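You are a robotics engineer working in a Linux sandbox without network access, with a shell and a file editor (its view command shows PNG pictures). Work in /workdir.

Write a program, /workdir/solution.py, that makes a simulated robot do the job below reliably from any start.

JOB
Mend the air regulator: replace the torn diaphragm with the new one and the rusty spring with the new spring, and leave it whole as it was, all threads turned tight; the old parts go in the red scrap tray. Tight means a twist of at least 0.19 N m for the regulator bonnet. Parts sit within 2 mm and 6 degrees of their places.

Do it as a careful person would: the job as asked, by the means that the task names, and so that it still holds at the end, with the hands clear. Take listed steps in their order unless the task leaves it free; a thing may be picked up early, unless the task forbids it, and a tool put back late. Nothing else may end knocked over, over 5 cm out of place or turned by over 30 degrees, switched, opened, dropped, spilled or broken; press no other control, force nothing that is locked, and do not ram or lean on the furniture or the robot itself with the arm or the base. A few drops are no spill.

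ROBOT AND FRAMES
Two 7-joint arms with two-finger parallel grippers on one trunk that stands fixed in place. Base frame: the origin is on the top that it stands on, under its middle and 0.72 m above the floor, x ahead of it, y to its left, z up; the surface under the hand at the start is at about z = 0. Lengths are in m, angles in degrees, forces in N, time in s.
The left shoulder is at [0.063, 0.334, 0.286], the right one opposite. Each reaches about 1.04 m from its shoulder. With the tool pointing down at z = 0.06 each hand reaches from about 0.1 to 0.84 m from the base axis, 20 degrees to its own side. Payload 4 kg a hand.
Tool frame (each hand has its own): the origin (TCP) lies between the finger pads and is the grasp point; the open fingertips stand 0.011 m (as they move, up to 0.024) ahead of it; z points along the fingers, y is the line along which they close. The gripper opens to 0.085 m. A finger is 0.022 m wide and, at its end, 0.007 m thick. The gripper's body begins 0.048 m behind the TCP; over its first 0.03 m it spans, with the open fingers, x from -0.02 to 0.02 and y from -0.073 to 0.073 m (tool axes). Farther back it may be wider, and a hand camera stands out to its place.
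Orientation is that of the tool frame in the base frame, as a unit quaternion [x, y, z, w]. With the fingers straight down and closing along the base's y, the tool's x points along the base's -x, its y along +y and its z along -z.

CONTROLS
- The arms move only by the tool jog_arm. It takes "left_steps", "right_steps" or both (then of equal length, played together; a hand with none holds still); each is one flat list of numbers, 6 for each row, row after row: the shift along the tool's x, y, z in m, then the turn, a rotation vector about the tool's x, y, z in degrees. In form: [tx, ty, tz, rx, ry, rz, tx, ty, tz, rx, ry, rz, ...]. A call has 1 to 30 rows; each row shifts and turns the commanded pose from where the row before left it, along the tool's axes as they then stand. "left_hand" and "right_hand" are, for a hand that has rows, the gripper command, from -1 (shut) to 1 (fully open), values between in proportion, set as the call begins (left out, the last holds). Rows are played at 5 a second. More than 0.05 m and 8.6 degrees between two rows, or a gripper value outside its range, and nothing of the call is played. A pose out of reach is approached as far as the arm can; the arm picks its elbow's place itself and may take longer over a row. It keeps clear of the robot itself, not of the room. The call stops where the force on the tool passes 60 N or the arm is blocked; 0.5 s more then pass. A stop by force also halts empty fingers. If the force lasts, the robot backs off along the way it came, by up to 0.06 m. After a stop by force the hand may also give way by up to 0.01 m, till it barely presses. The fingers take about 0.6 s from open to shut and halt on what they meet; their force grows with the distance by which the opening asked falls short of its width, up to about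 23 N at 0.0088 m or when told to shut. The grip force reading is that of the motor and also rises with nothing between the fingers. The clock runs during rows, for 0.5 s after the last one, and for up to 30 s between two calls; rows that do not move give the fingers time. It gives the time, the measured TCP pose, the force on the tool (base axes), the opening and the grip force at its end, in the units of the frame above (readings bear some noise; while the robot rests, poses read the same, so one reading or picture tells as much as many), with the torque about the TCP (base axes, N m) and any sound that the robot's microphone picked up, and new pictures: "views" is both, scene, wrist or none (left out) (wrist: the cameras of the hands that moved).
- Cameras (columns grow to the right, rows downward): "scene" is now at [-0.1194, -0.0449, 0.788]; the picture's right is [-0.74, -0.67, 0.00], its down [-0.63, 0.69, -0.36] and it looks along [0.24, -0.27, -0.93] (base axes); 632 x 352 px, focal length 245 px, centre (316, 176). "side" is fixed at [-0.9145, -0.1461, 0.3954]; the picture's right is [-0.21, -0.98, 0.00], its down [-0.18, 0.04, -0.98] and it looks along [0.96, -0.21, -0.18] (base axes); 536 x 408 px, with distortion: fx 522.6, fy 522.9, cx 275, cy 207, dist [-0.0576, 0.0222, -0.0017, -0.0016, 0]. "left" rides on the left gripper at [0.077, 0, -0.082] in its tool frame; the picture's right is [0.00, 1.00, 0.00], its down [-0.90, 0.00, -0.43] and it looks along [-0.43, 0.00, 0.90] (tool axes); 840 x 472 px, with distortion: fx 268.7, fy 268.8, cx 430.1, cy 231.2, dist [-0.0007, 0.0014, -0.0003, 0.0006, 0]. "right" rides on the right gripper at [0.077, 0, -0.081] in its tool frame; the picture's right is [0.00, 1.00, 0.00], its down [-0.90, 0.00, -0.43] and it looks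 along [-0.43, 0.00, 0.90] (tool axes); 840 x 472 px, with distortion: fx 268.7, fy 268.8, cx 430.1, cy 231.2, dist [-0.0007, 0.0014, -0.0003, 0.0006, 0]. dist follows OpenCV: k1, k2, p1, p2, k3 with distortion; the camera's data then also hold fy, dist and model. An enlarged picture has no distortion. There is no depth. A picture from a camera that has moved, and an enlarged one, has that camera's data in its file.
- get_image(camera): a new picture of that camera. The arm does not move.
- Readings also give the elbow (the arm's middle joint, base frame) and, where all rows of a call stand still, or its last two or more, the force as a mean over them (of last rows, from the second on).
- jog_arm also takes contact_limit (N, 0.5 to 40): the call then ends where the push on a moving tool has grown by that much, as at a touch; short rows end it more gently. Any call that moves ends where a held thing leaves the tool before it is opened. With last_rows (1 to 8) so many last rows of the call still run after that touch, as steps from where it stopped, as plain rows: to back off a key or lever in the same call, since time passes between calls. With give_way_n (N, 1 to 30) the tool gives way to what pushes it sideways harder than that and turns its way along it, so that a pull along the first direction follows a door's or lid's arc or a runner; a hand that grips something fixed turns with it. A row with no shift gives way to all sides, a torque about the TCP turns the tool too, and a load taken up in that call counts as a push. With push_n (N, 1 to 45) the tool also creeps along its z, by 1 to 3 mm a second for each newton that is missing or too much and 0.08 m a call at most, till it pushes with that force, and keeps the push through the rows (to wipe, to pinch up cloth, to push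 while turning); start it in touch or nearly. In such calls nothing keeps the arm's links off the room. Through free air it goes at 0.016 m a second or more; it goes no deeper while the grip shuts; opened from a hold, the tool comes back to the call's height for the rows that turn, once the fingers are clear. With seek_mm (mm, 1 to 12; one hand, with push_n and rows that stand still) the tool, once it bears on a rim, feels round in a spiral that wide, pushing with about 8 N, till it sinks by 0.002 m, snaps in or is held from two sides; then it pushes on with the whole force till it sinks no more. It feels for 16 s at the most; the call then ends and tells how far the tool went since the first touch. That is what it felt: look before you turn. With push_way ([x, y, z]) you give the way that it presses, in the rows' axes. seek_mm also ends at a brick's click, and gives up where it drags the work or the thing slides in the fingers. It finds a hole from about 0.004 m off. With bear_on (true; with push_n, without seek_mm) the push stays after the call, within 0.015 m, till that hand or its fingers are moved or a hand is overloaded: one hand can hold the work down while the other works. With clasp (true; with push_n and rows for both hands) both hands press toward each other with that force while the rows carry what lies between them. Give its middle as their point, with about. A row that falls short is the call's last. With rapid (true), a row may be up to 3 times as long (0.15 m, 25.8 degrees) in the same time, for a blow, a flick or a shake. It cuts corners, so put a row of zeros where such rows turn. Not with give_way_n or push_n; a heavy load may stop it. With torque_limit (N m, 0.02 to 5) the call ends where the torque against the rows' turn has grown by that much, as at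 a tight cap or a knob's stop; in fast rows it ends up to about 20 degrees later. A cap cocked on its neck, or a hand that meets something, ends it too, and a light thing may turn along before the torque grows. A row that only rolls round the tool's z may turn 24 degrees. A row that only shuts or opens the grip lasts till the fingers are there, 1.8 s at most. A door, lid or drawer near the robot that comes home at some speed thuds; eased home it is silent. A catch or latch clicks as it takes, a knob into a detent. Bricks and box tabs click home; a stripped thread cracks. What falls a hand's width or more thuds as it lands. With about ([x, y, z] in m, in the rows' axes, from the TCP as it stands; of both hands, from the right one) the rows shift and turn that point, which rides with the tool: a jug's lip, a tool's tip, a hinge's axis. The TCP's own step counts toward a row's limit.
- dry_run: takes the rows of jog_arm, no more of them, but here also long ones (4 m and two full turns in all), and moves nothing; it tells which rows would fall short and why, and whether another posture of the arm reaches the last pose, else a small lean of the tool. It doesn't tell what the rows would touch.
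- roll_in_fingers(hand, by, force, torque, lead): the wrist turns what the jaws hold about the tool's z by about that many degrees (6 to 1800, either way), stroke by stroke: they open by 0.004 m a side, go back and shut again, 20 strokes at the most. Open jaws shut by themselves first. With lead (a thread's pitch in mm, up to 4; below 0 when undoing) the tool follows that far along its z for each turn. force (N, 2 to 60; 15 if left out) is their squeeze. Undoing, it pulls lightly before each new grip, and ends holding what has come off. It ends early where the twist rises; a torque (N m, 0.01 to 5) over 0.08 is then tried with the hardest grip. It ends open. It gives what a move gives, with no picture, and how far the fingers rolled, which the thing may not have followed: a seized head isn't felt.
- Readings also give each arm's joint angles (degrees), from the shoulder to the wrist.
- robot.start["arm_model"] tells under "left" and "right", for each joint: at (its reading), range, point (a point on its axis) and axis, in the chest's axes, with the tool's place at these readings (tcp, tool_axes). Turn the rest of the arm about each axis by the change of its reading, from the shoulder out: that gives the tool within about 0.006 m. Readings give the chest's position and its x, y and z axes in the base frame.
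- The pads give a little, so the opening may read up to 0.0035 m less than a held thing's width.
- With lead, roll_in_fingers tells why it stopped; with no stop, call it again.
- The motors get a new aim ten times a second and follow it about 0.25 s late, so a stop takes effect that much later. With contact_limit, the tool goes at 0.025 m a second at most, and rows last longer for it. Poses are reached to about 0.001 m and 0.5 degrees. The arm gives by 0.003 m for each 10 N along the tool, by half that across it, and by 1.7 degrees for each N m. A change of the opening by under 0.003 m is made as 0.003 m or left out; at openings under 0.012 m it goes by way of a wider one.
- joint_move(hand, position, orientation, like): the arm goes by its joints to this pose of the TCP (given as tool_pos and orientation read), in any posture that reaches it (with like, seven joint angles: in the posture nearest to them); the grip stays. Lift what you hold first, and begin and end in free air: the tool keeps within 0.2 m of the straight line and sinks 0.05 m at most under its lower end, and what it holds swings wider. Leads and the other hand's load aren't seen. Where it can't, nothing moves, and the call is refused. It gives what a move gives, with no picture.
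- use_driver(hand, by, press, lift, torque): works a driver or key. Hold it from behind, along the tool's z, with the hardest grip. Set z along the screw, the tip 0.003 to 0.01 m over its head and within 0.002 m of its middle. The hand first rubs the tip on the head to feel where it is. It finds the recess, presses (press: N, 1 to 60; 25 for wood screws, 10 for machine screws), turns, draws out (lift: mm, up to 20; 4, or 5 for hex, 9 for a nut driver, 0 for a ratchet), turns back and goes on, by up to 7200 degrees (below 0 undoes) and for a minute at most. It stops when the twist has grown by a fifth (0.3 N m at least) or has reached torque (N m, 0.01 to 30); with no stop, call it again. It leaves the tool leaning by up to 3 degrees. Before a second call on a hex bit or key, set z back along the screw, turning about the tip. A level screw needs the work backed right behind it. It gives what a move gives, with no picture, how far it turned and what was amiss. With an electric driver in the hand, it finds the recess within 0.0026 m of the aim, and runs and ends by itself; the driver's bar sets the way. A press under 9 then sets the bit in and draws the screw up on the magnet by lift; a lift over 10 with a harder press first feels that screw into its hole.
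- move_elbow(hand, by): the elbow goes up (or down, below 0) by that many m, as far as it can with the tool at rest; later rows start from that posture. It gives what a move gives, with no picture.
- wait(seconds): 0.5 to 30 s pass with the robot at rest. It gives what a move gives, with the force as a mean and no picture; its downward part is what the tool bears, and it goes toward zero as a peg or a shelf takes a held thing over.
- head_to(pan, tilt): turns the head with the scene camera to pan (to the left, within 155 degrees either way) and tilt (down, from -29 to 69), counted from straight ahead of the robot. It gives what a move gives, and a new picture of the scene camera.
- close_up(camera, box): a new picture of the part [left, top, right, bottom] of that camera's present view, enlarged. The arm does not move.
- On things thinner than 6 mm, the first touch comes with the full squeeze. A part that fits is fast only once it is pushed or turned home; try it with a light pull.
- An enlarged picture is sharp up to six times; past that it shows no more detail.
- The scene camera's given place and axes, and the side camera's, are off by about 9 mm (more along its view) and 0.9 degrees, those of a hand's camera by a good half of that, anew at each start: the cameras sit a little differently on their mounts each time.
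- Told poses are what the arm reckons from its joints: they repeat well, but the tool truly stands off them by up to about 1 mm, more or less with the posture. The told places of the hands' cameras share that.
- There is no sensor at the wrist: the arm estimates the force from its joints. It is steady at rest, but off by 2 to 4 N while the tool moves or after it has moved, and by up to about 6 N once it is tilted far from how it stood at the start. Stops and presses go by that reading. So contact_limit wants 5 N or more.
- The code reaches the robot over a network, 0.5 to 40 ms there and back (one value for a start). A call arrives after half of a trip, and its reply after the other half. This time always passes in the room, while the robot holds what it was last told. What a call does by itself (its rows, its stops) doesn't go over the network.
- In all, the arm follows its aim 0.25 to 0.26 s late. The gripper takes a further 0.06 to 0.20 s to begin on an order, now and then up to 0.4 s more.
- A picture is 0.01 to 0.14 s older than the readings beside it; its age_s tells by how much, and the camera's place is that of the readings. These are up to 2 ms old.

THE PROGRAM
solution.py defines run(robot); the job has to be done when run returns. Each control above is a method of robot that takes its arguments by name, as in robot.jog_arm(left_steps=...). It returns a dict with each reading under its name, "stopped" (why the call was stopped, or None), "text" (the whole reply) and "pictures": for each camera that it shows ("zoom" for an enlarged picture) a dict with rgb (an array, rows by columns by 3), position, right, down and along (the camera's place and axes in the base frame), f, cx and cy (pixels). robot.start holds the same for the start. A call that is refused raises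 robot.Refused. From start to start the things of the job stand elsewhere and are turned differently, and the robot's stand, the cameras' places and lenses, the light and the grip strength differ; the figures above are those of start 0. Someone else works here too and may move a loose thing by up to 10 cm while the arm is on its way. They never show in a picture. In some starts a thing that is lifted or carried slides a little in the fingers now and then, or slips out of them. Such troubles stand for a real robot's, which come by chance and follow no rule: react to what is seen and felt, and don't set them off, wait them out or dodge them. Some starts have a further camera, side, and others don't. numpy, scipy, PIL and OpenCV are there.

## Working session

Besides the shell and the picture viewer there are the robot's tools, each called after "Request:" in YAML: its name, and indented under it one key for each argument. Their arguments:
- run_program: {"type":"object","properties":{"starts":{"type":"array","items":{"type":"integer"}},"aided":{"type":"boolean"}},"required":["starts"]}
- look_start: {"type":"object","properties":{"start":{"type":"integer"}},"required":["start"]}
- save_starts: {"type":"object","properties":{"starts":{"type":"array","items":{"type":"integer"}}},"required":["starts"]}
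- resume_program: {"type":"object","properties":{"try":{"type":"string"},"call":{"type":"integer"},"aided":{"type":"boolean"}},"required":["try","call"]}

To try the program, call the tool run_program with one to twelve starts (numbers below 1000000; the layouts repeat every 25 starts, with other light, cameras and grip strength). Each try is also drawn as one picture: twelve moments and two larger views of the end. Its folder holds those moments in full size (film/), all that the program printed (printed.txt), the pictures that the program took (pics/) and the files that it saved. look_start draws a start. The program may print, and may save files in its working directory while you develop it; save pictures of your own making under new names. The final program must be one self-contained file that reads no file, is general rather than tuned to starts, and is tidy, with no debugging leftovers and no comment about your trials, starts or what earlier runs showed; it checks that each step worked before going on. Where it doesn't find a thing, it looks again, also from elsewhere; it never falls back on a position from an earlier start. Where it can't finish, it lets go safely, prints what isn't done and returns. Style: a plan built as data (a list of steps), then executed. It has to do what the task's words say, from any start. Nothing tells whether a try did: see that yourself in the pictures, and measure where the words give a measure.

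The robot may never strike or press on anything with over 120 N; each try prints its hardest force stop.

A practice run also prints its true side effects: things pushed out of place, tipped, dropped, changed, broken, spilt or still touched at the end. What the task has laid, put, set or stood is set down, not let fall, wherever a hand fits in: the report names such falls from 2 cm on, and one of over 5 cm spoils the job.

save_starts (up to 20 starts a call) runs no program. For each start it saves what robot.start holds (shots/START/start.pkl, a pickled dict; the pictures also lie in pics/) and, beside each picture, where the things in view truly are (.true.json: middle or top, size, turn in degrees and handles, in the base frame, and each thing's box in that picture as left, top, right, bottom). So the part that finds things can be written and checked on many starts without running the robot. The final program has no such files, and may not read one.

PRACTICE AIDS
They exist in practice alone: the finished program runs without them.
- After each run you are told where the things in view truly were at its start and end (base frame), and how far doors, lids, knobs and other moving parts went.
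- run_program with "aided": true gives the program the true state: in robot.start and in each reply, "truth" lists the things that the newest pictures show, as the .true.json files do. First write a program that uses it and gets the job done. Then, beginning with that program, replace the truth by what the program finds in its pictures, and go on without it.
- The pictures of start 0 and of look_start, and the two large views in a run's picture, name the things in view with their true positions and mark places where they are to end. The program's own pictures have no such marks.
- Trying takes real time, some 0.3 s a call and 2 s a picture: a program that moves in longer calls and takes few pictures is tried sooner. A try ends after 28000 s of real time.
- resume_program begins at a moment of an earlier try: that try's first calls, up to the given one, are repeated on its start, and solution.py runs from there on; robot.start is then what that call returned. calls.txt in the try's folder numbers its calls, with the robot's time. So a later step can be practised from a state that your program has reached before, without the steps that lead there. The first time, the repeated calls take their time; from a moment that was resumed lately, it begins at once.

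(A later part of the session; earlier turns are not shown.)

```bash
cd /workdir && ls && wc -l src/*.py && cat build.sh && cat src/00_head.py && cat src/10_kin.py
```

```text
build.sh
data
dev
pics
runs
shots
solution.py
src
start0
   36 src/00_head.py
  258 src/10_kin.py
  196 src/20_parts.py
  215 src/30_sight.py
   63 src/40_survey.py
  302 src/50_arm.py
  585 src/60_job.py
 1655 total
#!/bin/bash
cd /workdir; python - "$@" <<'PY'
import glob,sys
s='\n\n\n'.join(open(f).read().strip('\n') for f in sorted(glob.glob('src/*.py')))+'\n'
for f in sys.argv[1:]: s+=open(f).read()
open('solution.py','w').write(s); compile(s,'solution.py','exec'); print(len(s.split('\n')),'lines')
PY
"""Mend the air regulator: swap its torn diaphragm and rusty spring for the new ones.

The head camera maps the bench. Each hand camera is calibrated on its own fingers and then measures
parts and seats by their outlines. Every move is first rehearsed on a ball model of the robot.
Lengths are in metres, angles in degrees unless they are rotation vectors.
"""
from dataclasses import dataclass
from functools import cached_property
from typing import Callable, NamedTuple

import cv2
import numpy as np
from scipy.sparse.csgraph import dijkstra
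from scipy.spatial import ConvexHull
from scipy.spatial.distance import cdist
from scipy.spatial.transform import Rotation

FULL_OPENING = 0.085
TRAY_SIZE = (0.13, 0.17, 0.03)
TRAY_FLOOR = 0.004
LEAFLET_SIZE = (0.42, 0.153, 0.263)
BOARD_SIZE = (0.17, 0.11, 0.012)
# The block, its fittings and the gauge: how far each lies along the board's y, and its size.
REGULATOR_BOXES = ((-0.006, (0.056, 0.056, 0.056)), (-0.006, (0.142, 0.024, 0.047)), (0.03, (0.042, 0.05, 0.054)))
THREAD_PITCH = 0.0015
THREAD_TURN = 1080
STROKE = 96
SWEEPS = (STROKE, -STROKE, 60, -60)
APPROACH_GAP = 0.01
SWING_SPEED = 19.0
BARRED = 1000.0
ALL_ROUND = range(0, 360, 10)


class Trouble(Exception):
    """A step went wrong; it may be tried again after a fresh look."""
# --------------------------------------------------------------------------- geometry

UP = np.array([0.0, 0.0, 1.0])


def vec(x, y, z=0.0):
    return np.stack(np.broadcast_arrays(x, y, z), -1).astype(float)


def at_height(point, z):
    return vec(point[..., 0], point[..., 1], z)


def norm(v):
    return np.linalg.norm(v, axis=-1)


def unit(v):
    return v / (norm(v)[..., None] + 1e-12)


def grid(*axes):
    return np.stack(np.meshgrid(*axes, indexing="ij"), -1).reshape(-1, len(axes))


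def wrap(degrees):
    return (degrees + 180.0) % 360.0 - 180.0


def turn(rotvec):
    """Rotation matrices of rotation vectors (radians), for any leading shape."""
    return Rotation.from_rotvec(rotvec.reshape(-1, 3)).as_matrix().reshape(rotvec.shape + (3,))


def about_y(degrees):
    return turn(vec(0, np.radians(degrees), 0))


def about_z(degrees):
    return turn(vec(0, 0, np.radians(degrees)))


def apply(rot, points):
    return points @ rot.T if rot.ndim == 2 else (rot @ points[..., None])[..., 0]


def nearest_turn(rot, axis):
    """The rotation nearest to rot whose z lies along an axis."""
    hinge = np.cross(rot[:, 2], axis)
    return turn(unit(hinge) * np.arctan2(norm(hinge), rot[:, 2] @ axis)) @ rot


class Pose(NamedTuple):
    pos: np.ndarray
    rot: np.ndarray = np.eye(3)

    def outer(self, points):
        return self.pos + apply(self.rot, points)

    def inner(self, points):
        return apply(self.rot.swapaxes(-1, -2), points - self.pos)

    def then(self, other):
        return Pose(self.outer(other.pos), self.rot @ other.rot)

    def inverse(self):
        return Pose(self.inner(np.zeros(3)), self.rot.swapaxes(-1, -2))

    def raised(self, height):
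        return Pose(self.pos + UP * height, self.rot)

    def spun(self, degrees):
        """Turned about its own z."""
        return self.then(Pose(np.zeros(np.shape(degrees) + (3,)), about_z(degrees)))

    def at(self, index):
        return Pose(self.pos[index], self.rot[index])

    def changed(self, change):
        """Shifted and turned along its own axes by six numbers."""
        return self.then(Pose(change[..., :3], turn(change[..., 3:])))


def tool_frame(yaw, lean):
    """Fingers down, camera side towards the bearing yaw, the wrist leaning to that side."""
    return about_z(yaw) @ about_y(lean) @ np.diag([1.0, -1.0, -1.0])


def heading(pose):
    """The bearing of a frame whose y lies level."""
    return np.degrees(np.arctan2(-pose.rot[0, 1], pose.rot[1, 1]))


def tilt_of(pose):
    return np.degrees(np.arctan2(norm(pose.rot[:2, 2]), pose.rot[2, 2]))


def outside(*excess):
    """Distance to a solid from the excesses along its perpendicular directions."""
    excess = np.stack(excess)
    return np.sqrt((np.maximum(excess, 0) ** 2).sum(0)) + np.minimum(excess.max(0), 0)


def box_distance(p, length, width, height):
    return outside(abs(p[..., 0]) - length / 2, abs(p[..., 1]) - width / 2, p[..., 2] - height)


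def depth_inside(hull, points):
    """How far points lie within a convex polygon on the bench's level."""
    return -(points[..., :2] @ hull.equations[:, :2].T + hull.equations[:, 2]).max(-1)


def circle(radius, z, count):
    angles = np.linspace(0, 2 * np.pi, count, endpoint=False).reshape((-1,) + (1,) * np.ndim(radius))
    return vec(radius * np.cos(angles), radius * np.sin(angles), z)


def rectangle(length, width, z, grow=0.0):
    """Points along the sides of a level rectangle about the origin."""
    corners = vec(np.array([-1, 1, 1, -1]) * (length / 2 + grow), np.array([-1, -1, 1, 1]) * (width / 2 + grow), z)
    return np.linspace(corners, np.roll(corners, 1, 0), 12, endpoint=False).reshape(-1, 3)


def behind_solid(eye, points, encloses, step=0.001):
    """Which points have a solid, given by a test for its inside, on their line of sight."""
    steps = np.minimum(np.arange(1, 100) * step, norm(eye - points)[:, None])
    return encloses(points[:, None] + unit(eye - points)[:, None] * steps[..., None]).any(1)


def balls_along(start, end, count, radius):
    return np.column_stack([np.linspace(start, end, count), np.full(count, radius)])


def behind_balls(eye, points, balls):
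    """Which points have one of the balls [x, y, z, radius] on their line of sight."""
    rays, centres = points - eye, balls[:, :3] - eye
    along = np.clip(unit(rays) @ centres.T, 0, norm(rays)[:, None])
    nearest = norm(centres) ** 2 - 2 * along * (unit(rays) @ centres.T) + along ** 2
    return ((nearest < balls[:, 3] ** 2) & (norm(centres) > balls[:, 3] + 0.01)).any(1)


# --------------------------------------------------------------------------- the robot's body

MAST = np.vstack([balls_along(vec(0, 0, 0.02), vec(0, 0, 0.04), 2, 0.049),
                  balls_along(vec(-0.062, 0, 0.095), vec(0, 0, 0.07), 2, 0.036),
                  balls_along(vec(-0.04, -0.015, 0.098), vec(0.067, -0.015, 0.098), 9, 0.014),
                  balls_along(vec(-0.04, 0.015, 0.098), vec(0.067, 0.015, 0.098), 9, 0.014),
                  balls_along(vec(0, 0, 0.11), vec(-0.15, 0, 0.7), 28, 0.021),
                  balls_along(vec(-0.16, 0, 0.79), vec(-0.11, 0, 0.79), 2, 0.07)])
FINGER_BALLS = 12


def tip_reach(opening):
    """How far the fingertips stand ahead of the TCP at this opening."""
    return np.sqrt(0.057 ** 2 - (opening / 2 - 0.0058) ** 2) - 0.0329


def finger_distance(p, opening):
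    back, out = tip_reach(opening) - p[..., 2], abs(p[..., 1]) - opening / 2
    return outside(abs(p[..., 0]) - 0.012, -out - 0.0005, out - np.interp(back, (0.004, 0.03), (0.008, 0.03)), -back - 0.0005)


def hand_balls(opening):
    """Balls [x, y, z, radius] in the tool frame that cover the hand; the fingers come last."""
    y, tip = opening / 2, tip_reach(opening)
    body = [(0, -0.022, -0.07, 0.026), (0, 0.022, -0.07, 0.026), (0, 0, -0.12, 0.042),
            (0.085, 0, -0.098, 0.022), (0.056, 0, -0.116, 0.012), (-0.042, 0, -0.097, 0.021),
            (-0.042, 0, -0.115, 0.021)] + [(0.056, side, -0.148, 0.023) for side in (-0.03, 0, 0.03)]
    links = [balls_along(vec(0, s * (y + 0.024), tip - 0.044), vec(0, s * 0.056, -0.073), 4, 0.016) for s in (-1, 1)]
    fingers = grid((-0.005, 0.005), (-y - 0.006, y + 0.006), tip - np.array([0.006, 0.018, 0.03]), [0.0075])
    return np.vstack([body, *links, fingers])


class Chain:
    """Kinematics of one arm; any number of postures go at once."""

    def __init__(self, start, hand):
        model = start["arm_model"][hand]
        chest = Pose(np.array(start["chest position"]), np.array(start["chest axes"]).T)
        self.rest = np.array(model["at"], float)
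        self.limits = np.array(model["range"], float)
        self.points = chest.outer(np.array(model["point"]))
        self.axes = unit(apply(chest.rot, np.array(model["axis"])))
        self.tool = Pose(chest.outer(np.array(model["tcp"])),
                         Rotation.from_matrix(chest.rot @ np.array(model["tool_axes"]).T).as_matrix())
        self.shoulder = at_height(self.points[0], self.points[1, 2])
        self.sense = np.sign(self.axes[0, 2])
        shoulder, elbow, wrist = self.points[[1, 3, 5]]
        self.bones = norm(elbow - shoulder), norm(wrist - elbow), norm(self.tool.pos - wrist)
        foot = at_height(self.shoulder, 0.025)
        hinges = [balls_along(self.points[i] - self.axes[i] * half, self.points[i] + self.axes[i] * half, 2, radius)
                  for i, half, radius in ((1, 0.016, 0.052), (3, 0.022, 0.052), (5, 0.018, 0.042))]
        links = {0: [balls_along(foot, foot + UP * 0.21, 7, 0.049), balls_along(foot - vec(0.028, 0), foot + vec(-0.028, 0, 0.035), 2, 0.047)],
                 1: [hinges[0]],
                 2: [balls_along(shoulder, elbow, 10, 0.052)[1:-1], hinges[1]],
                 4: [balls_along(elbow, wrist, 8, 0.048)[1:-1], hinges[2]],
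                 6: [balls_along(wrist, self.tool.pos, 9, 0.04)[1:5]]}
        self.body = np.vstack([balls for link in links.values() for balls in link])
        self.link = np.concatenate([np.full(len(balls), i) for i, link in links.items() for balls in link])

    def _links(self, q):
        rot, shift = [np.broadcast_to(np.eye(3), q.shape[:-1] + (3, 3))], [np.zeros(q.shape[:-1] + (3,))]
        turns = turn(np.radians(q - self.rest)[..., None] * self.axes)
        for i, point in enumerate(self.points):
            shift.append(shift[-1] + apply(rot[-1], point - turns[..., i, :, :] @ point))
            rot.append(rot[-1] @ turns[..., i, :, :])
        return np.stack(shift, -2), np.stack(rot, -3)

    def pose(self, q):
        shifts, rots = self._links(q)
        return Pose(shifts[..., 7, :], rots[..., 7, :, :]).then(self.tool)

    def step(self, q, goal, free=np.ones(7)):
        """The postures after the least change of the free joints towards tool poses, and the errors before."""
        shifts, rots = self._links(q)
        here = Pose(shifts[:, 7], rots[:, 7]).then(self.tool)
        axes = apply(rots[:, :7], self.axes)
        levers = here.pos[:, None] - apply(rots[:, :7], self.points) - shifts[:, :7]
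        jac = np.concatenate([np.cross(axes, levers), axes], -1) * free[:, None]
        error = np.hstack([goal.pos - here.pos, Rotation.from_matrix(goal.rot @ here.rot.swapaxes(1, 2)).as_rotvec()])
        pull = np.linalg.solve(jac.swapaxes(1, 2) @ jac + 1e-5 * np.eye(6), error[..., None])
        return q + np.clip(np.degrees(jac @ pull)[..., 0], -30, 30), norm(error)

    def posture(self, goal):
        """Elbow-up joint angles for tool poses, and which of the poses are truly reached."""
        upper, fore, hand = self.bones
        to_wrist = goal.pos - goal.rot[:, :, 2] * hand - self.shoulder
        bearing = np.degrees(np.arctan2(to_wrist[:, 1], to_wrist[:, 0]))
        span = np.clip(norm(to_wrist), 0.2, upper + fore - 0.002)
        elbow = np.degrees(np.arccos((span ** 2 - upper ** 2 - fore ** 2) / (2 * upper * fore)))
        shoulder = np.degrees(np.arctan2(norm(to_wrist[:, :2]), to_wrist[:, 2])
                              - np.arccos((span ** 2 + upper ** 2 - fore ** 2) / (2 * span * upper)))
        bend = (about_z(bearing) @ about_y(shoulder + elbow)).swapaxes(1, 2) @ goal.rot @ about_z(180)
        roll = np.degrees(np.arctan2(bend[:, 1, 2], bend[:, 0, 2]))
        pitch = np.degrees(np.arccos(np.clip(bend[:, 2, 2], -1, 1)))
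        twist = np.degrees(np.arctan2(bend[:, 2, 1], -bend[:, 2, 0]))
        flip = abs(roll) > 90
        q = np.column_stack([self.sense * bearing, shoulder, 0 * bearing, elbow, -self.sense * (roll + 180 * flip),
                             np.where(flip, -pitch, pitch), -self.sense * (twist + 180 * flip)])
        for _ in range(4):
            q, error = self.step(q, goal, np.array([1.0, 1, 0, 1, 1, 1, 1]))
        return wrap(q), error < 1e-3

    def spare_angle(self, q):
        """Degrees left before a joint nears its limit or the elbow straightens."""
        spare = np.minimum(q - self.limits[:, 0], self.limits[:, 1] - q) - [10, 5, 10, 2, 10, 5, 12]
        return np.minimum(spare.min(-1), q[..., 3] - 14)

    def balls(self, q, in_tool):
        """The arm's balls from its foot outward, followed by those given in the tool frame."""
        shifts, rots = self._links(q)
        link = np.r_[self.link, np.full(len(in_tool), 7)]
        at_rest = np.vstack([self.body[:, :3], self.tool.outer(in_tool[:, :3])])
        centres = apply(rots[..., link, :, :], at_rest) + shifts[..., link, :]
        radii = np.broadcast_to(np.r_[self.body[:, 3], in_tool[:, 3]][:, None], centres.shape[:-1] + (1,))
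        return np.concatenate([centres, radii], -1)
```

```bash
cd /workdir && cat src/50_arm.py
```

```text
# --------------------------------------------------------------------------- the arms

class Arm:
    """One arm with its hand and camera. `aim` is the commanded pose, `pose` the measured one."""

    def __init__(self, robot, hand):
        self.robot, self.hand = robot, hand
        self.chain = Chain(robot.start, hand)
        self.held, self.grasp, self.shut = None, None, False
        self.note(robot.start)
        self.home, self.aim, self.dead_ends = self.q, self.pose, []
        self.lens = robot.start["pictures"][hand]
        self.camera = self.pose.inverse().then(told_pose(self.lens))

    def note(self, reply):
        """Takes in the readings of a reply; tells why the call was stopped, if it was."""
        position, orientation, angles, self.width = (reply[f"{self.hand}_{name}"] for name in (
            "tool_pos", "orientation", "joint angles", "width"))
        self.pose, self.q = Pose(np.array(position), Rotation.from_quat(orientation).as_matrix()), np.array(angles)
        if self.held and ("held thing" in str(reply["stopped"]) or not self.spans(self.grasp)):
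            self.aim = self.pose
            raise Trouble(f"the {self.held.name} slipped in the fingers")
        return reply["stopped"]

    def in_tool(self):
        """The balls of the hand and, after them, of what it holds."""
        balls = hand_balls(self.width)
        return np.vstack([balls, self.held.shape.balls(self.grasp.pose.inverse())]) if self.held else balls

    def balls(self, q):
        return self.chain.balls(q, self.in_tool())

    def follow(self, path, count, **limits):
        """Plays a path, a function from 0..1 to poses, in so many rows; tells whether something stopped the tool."""
        rows = []
        for goal in zip(*path(np.linspace(0, 1, count + 1)[1:])):
            way = self.aim.inverse().then(Pose(*goal))
            row = np.r_[way.pos.round(4), Rotation.from_matrix(way.rot).as_rotvec(degrees=True).round(2)]
            self.aim = self.aim.changed(np.r_[row[:3], np.radians(row[3:])])
            rows += row.tolist()
        stopped = self.note(self.robot.jog_arm(**{f"{self.hand}_steps": rows}, **limits))
        if stopped and "contact_limit" not in limits:
            self.aim = self.pose
        elif stopped:
            poses = path(np.linspace(0, 1, 500))
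            self.aim = poses.at((norm(poses.pos - self.pose.pos) + 0.03 * norm(poses.rot - self.pose.rot).sum(1)).argmin())
        if norm(self.aim.pos - self.pose.pos) > 0.008:
            self.aim = self.pose
            raise Trouble(f"the {self.hand} arm did not follow")
        return bool(stopped)

    def glide(self, goal, step=0.01, **limits):
        start = self.aim
        shift, rotvec = goal.pos - start.pos, Rotation.from_matrix(start.rot.T @ goal.rot).as_rotvec()
        count = int(np.clip(np.ceil(max(norm(shift) / step, norm(rotvec) / 0.1)), 1, 30))
        return self.follow(lambda t: Pose(start.pos + shift * t[:, None], start.rot @ turn(rotvec * t[:, None])), count, **limits)

    def twist(self, axis, degrees, rise=0.0, step=8.0, **limits):
        """Turns the tool about an upright axis, anticlockwise as seen from above."""
        start = Pose(self.aim.pos - axis, self.aim.rot)
        return self.follow(lambda t: Pose(axis + UP * rise * t[:, None], about_z(degrees * t)).then(start),
                           int(np.clip(np.ceil(abs(degrees) / step), 1, 30)), **limits)

    def swing(self, q, goal=None):
        """By the joints to a posture, or to the pose that this posture stands for; in halves if the whole is refused."""
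        aim = goal or self.chain.pose(q)
        try:
            stopped = self.note(self.robot.joint_move(hand=self.hand, position=aim.pos.tolist(), like=q.tolist(),
                                                      orientation=Rotation.from_matrix(aim.rot).as_quat().tolist()))
        except self.robot.Refused:
            if abs(q - self.q).max() < 10:
                raise
            self.swing((self.q + q) / 2)
            return self.swing(q, goal)
        self.aim = self.pose if stopped else aim
        if stopped:
            raise Trouble(f"the {self.hand} arm was stopped on its way")

    def feel_home(self):
        """Presses down and feels round in a small spiral until the held part sinks."""
        self.note(self.robot.jog_arm(**{f"{self.hand}_steps": [0] * 60}, push_n=8, seek_mm=3, push_way=(-self.pose.rot[2]).tolist()))
        self.aim = self.pose

    def open_to(self, width):
        self.held, self.shut = None, width == 0
        self.note(self.robot.jog_arm(**{f"{self.hand}_steps": [0] * 6, f"{self.hand}_hand": 2 * width / FULL_OPENING - 1}))

    def settle(self):
        self.note(self.robot.wait(seconds=0.5))

    def load(self):
        """The pose of the part that the hand holds."""
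        return self.pose.then(self.grasp.pose.inverse())

    def spans(self, grasp):
        return abs(self.width - grasp.width) < 0.003

    def hides(self, eye, points):
        return behind_solid(self.pose.inner(eye), self.pose.inner(points), lambda p: finger_distance(p, self.width) < 0)

    def view(self, pose):
        return View(self.lens, pose.then(self.camera))

    def glance(self):
        return Picture(self.robot.get_image(camera=self.hand)["pictures"][self.hand], self.pose.then(self.camera))

    def close_up(self, points):
        box = self.view(self.pose).box_around(points)
        return Picture(self.robot.close_up(camera=self.hand, box=box)["pictures"]["zoom"], self.pose.then(self.camera))

    def calibrate(self):
        """Learns from the look of its own fingers how the camera truly sits on the hand."""
        self.open_to(0.05)
        self.settle()
        edges, spread = finger_edges(self.width), spread_of([0.005, 0.005, 0.007], (0.35, 0.35), 0.35)
        picture = self.close_up(self.pose.outer(grid((-0.02, 0.025), (-0.05, 0.05), (-0.03, 0.035))))
        change, support = fit_edges(picture, edges, self.pose, spread, 30000)
        self.camera = Pose(np.zeros(3)).changed(change).inverse().then(self.camera)
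        return support


class Site(NamedTuple):
    """Where a hand is wanted with a part."""
    part: Part
    spots: list                 # poses of the part to choose from
    ignore: set                 # what the hand may come close to there
    costs: np.ndarray = 0.0     # how unwelcome each spot (row) is at each yaw (column)
    yaws: tuple = ALL_ROUND     # by how much a spot may be turned about the vertical
    sweeps: tuple = (0,)        # by one of these angles the hand has to be free to turn there
    slack: float = 0.0          # the part may be let go this far above the spot


class Station(NamedTuple):
    """A way for an arm to work at a site; it is free if its mark is above zero. The posture hovers over the spot."""
    mark: float
    arm: Arm
    grasp: Grasp
    site: Site
    spot: Pose
    sweep: float
    posture: np.ndarray


class Room:
    """Where everything has been seen to stand, and which moves that leaves free."""

    def __init__(self, arms):
        self.arms, self.places = arms, {}
        self.bench = self.walls = None
        self.random = np.random.default_rng(0)
        balls = np.vstack([arm.balls(arm.q) for arm in arms])
        self.known_free = balls[:, :3] + circle(balls[:, 3] + 0.04, 0, 8)

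    def bound(self, bench):
        """The arms are kept over the bench and within the space that they took up at the start."""
        self.bench = ConvexHull(bench[:, :2])
        self.walls = ConvexHull(np.vstack([bench, *self.known_free])[:, :2])

    def robot_balls(self):
        return np.vstack([MAST] + [arm.balls(arm.q) for arm in self.arms])

    def distance(self, points, ignore=()):
        """How far points lie outside the room left for the things."""
        return np.min([points[..., 2] * 0 + 1] + [thing.distance(pose.inner(points)) - thing.margin
                                                  for thing, pose in self.places.items() if thing not in ignore], axis=0)

    def spare(self, arm, q, in_tool, ignore=()):
        """For each posture and moving ball, its distance from anything it must not touch; the other arm is at home."""
        balls = arm.chain.balls(q, in_tool)
        link = np.r_[arm.chain.link, np.full(len(in_tool), 7)]
        centres, radii = balls[:, link > 1, :3], balls[0, link > 1, 3]
        robot = np.vstack([MAST] + [other.balls(other.home) for other in self.arms if other is not arm])
        to_robot = (cdist(centres.reshape(-1, 3), robot[:, :3]) - robot[:, 3]).min(1).reshape(centres.shape[:2])
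        own = balls[:, None, link < 3]
        to_own = np.where(link[link > 1, None] > link[link < 3] + 2, norm(centres[:, :, None] - own[..., :3]) - own[..., 3], 1)
        return np.min([np.minimum(to_robot, to_own.min(2)) - 0.01, centres[..., 2], depth_inside(self.walls, centres),
                       self.distance(centres, ignore)], axis=0) - radii

    def stations(self, arm, grasp, site):
        """The marks, spots, sweeps and postures of all the ways for an arm to come down on a site with a grasp."""
        which, yaws, sweeps = grid(np.arange(len(site.spots)), site.yaws, site.sweeps).T
        pos, rot = Pose(*map(np.array, zip(*site.spots))).at(which)
        spots, hover = Pose(pos, about_z(yaws) @ rot), site.part.shape.hover
        postures, reached = arm.chain.posture(spots.then(grasp.pose).raised(hover))
        marks = np.where(reached, np.minimum(arm.chain.spare_angle(postures) / 15, 1), -9)
        in_tool, q = hand_balls(grasp.width + APPROACH_GAP), postures.copy()
        for height, turned in [(hover, 0), (hover / 2, 0), (site.slack, 0)] + [(0, i / 8) for i in range(1, 9) if sweeps.any()]:
            free = np.flatnonzero(marks > 0)
            if len(free):
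                goal = spots.at(free).spun(turned * sweeps[free]).then(grasp.pose).raised(height)
                for _ in range(3):
                    q[free], error = arm.chain.step(q[free], goal)
                spare = self.spare(arm, q[free], in_tool, site.ignore)
                spare[:, -FINGER_BALLS:] = 5 * spare[:, -FINGER_BALLS:] + 0.01
                marks[free] = np.min([marks[free], spare.min(1) / 0.02, arm.chain.spare_angle(q[free]) / 15, 2 - error / 1e-3], axis=0)
        costs = np.broadcast_to(site.costs, (len(site.spots), len(site.yaws))).repeat(len(site.sweeps))
        costs = (costs + (abs(sweeps).max() - abs(sweeps)) / 40 + abs(postures - arm.q).max(1) / 1000
                 + sum(abs(postures - q)[:, :6].max(1) < 40 for q in arm.dead_ends))
        return np.maximum(marks, 0) * np.exp(-costs), spots, sweeps, postures

    def station(self, arm, grasp, site):
        marks, spots, sweeps, postures = self.stations(arm, grasp, site)
        best = marks.argmax()
        return Station(marks[best], arm, grasp, site, spots.at(best), sweeps[best], postures[best])

    def lookouts(self, arm, middle, count):
        """Free postures with the hand well above the bench around a point."""
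        x, y, z, yaw, lean = self.random.uniform((-0.25, -0.3, 0.13, 0, -35), (0.3, 0.3, 0.45, 360, 35), (count, 5)).T
        q, reached = arm.chain.posture(Pose(vec(x + middle[0], y + middle[1], z), tool_frame(yaw, lean)))
        q = q[reached & (arm.chain.spare_angle(q) > 0)]
        return q[self.spare(arm, q, arm.in_tool()).min(1) > 0.025]

    def lookout(self, points, weights, ignore):
        """The arm and posture whose camera sees most of the points, and how well it sees each."""
        options = []
        for arm in self.arms:
            other = np.vstack([MAST] + [other.balls(other.home) for other in self.arms if other is not arm])
            postures = np.vstack([arm.q, self.lookouts(arm, np.average(points, 0, weights), 300)])
            for q, pose, balls in zip(postures, zip(*arm.chain.pose(postures)), arm.balls(postures)):
                view = arm.view(Pose(*pose))
                eye = view.camera.pos
                quality = (view.shows(points, 30) * np.clip((unit(eye - points)[:, 2] - 0.55) / 0.3, 0, 1)
                           * np.clip((0.6 - norm(eye - points)) / 0.2, 0, 1))
                if quality @ weights > 0.3 * max([mark for mark, *_ in options], default=0):
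                    seen = np.flatnonzero(quality)
                    quality[seen] *= ~(behind_balls(eye, points[seen], np.vstack([other, balls]))
                                       | behind_solid(eye, points[seen], lambda p: self.distance(p[:, ::3], ignore) < 0, 0.004))
                    options.append((quality @ weights * (1 if (q == arm.q).all() else 0.9 - abs(q - arm.q).max() / 2000), arm, q, quality))
        return max(options, key=lambda option: option[0])[1:]

    def choose_homes(self):
        """Takes each arm to a posture to wait in, far from where the other one has to reach."""
        for arm, other in (self.arms, self.arms[::-1]):
            goals = np.array([at_height(pose.pos, 0) for thing, pose in self.places.items() if thing is not LEAFLET])
            work = np.vstack([*np.linspace(goals, goals + 0.45 * UP, 6), *np.linspace(goals + 0.45 * UP, other.chain.shoulder, 6)])
            postures = np.vstack([arm.home, self.lookouts(arm, arm.chain.shoulder + vec(0.25, 0), 1500)])
            centres = arm.balls(postures)[:, np.count_nonzero(arm.chain.link < 2):, :3]
            gaps = cdist(centres.reshape(-1, 3), work).min(1).reshape(len(postures), -1)
            crowding = np.exp(-gaps / 0.08).sum(1) + np.exp(-self.spare(arm, postures, arm.in_tool()).min(1) / 0.04) * 5
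            self.travel(arm, postures[(crowding + abs(postures - arm.q).max(1) / 300).argmin()])
            arm.home = arm.q

    def toll(self, arm, start, end, least):
        """What a swing costs beyond its time: much if it is barred, a little where it passes close to things."""
        q = np.linspace(start, end, int(abs(end - start)[:6].max() + abs(end - start)[6] / 4) + 2)
        if self.spare(arm, q[::8], arm.in_tool()).min() < least:
            return BARRED
        spare, tool = self.spare(arm, q, arm.in_tool()).min(1), arm.chain.pose(q).pos
        strays = norm(tool - np.linspace(tool[0], tool[-1], len(q))).max() > 0.15 or tool[:, 2].min() < tool[[0, -1], 2].min() - 0.035
        return BARRED if strays or spare.min() < least else 30 * np.maximum(0.025 - spare, 0).sum()

    def route(self, arm, start, goal):
        """The postures, if any, through which the arm can swing: quickly, with room to spare, and low when it carries."""
        ends = lifted = np.array([start, goal])
        poses = arm.chain.pose(ends)
        near = [*(ends + self.random.normal(size=(40, 1, 7)) * [8, 8, 5, 10, 15, 15, 25])]
        for height in np.arange(0.04, 0.21, 0.04):
            for _ in range(3):
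                lifted, _ = arm.chain.step(lifted, poses.raised(height))
            near.append(lifted)
        near = np.vstack(near)
        near = near[(arm.chain.spare_angle(near) > -3) & (self.spare(arm, near, arm.in_tool()).min(1) > 0.005)]
        nodes = np.vstack([ends, near, self.lookouts(arm, poses.pos.mean(0), 500)])
        least = min(self.spare(arm, ends, arm.in_tool()).min() - 0.001, 0.002)
        fall = arm.chain.pose(nodes).pos[:, 2] * bool(arm.held)
        costs = cdist(nodes, nodes, "chebyshev") / SWING_SPEED * (1 + 10 * (fall ** 2 + fall[:, None] ** 2)) + 1.5
        checked, best = {}, (BARRED, [])
        for count in range(2000):
            lengths, before = dijkstra(costs, indices=0, return_predecessors=True)
            if lengths[1] >= best[0] * (1 - count / 400 * (best[0] < BARRED)):
                break
            path = [1]
            while path[0]:
                path.insert(0, before[path[0]])
            legs = list(zip(path, path[1:]))
            for leg in set(legs) - checked.keys():
                checked[leg] = self.toll(arm, *nodes[[*leg]], least)
                costs[leg] += checked[leg]
            best = min(best, (sum(costs[leg] for leg in legs), list(nodes[path[1:]])), key=lambda route: route[0])
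        return best[1]

    def go(self, arm, posture, pose=None):
        """Swings to a posture, by way of home if there is no shorter way."""
        if not pose and abs(arm.q - posture).max() < 2:
            return
        for stops in ([arm.q, posture], [arm.q, arm.home, posture]):
            routes = [self.route(arm, *ends) for ends in zip(stops, stops[1:])]
            if all(routes):
                for q in sum(routes, [])[:-1]:
                    arm.swing(q)
                return arm.swing(posture, pose)
        arm.dead_ends.append(posture)
        raise Trouble(f"the {arm.hand} arm has no free way")

    def park(self, arm):
        self.go(arm, arm.home)
        arm.home = arm.q

    def travel(self, arm, posture, pose=None):
        """Sends the other arm home and this one to a posture."""
        self.park(next(other for other in self.arms if other is not arm))
        self.go(arm, posture, pose)
```

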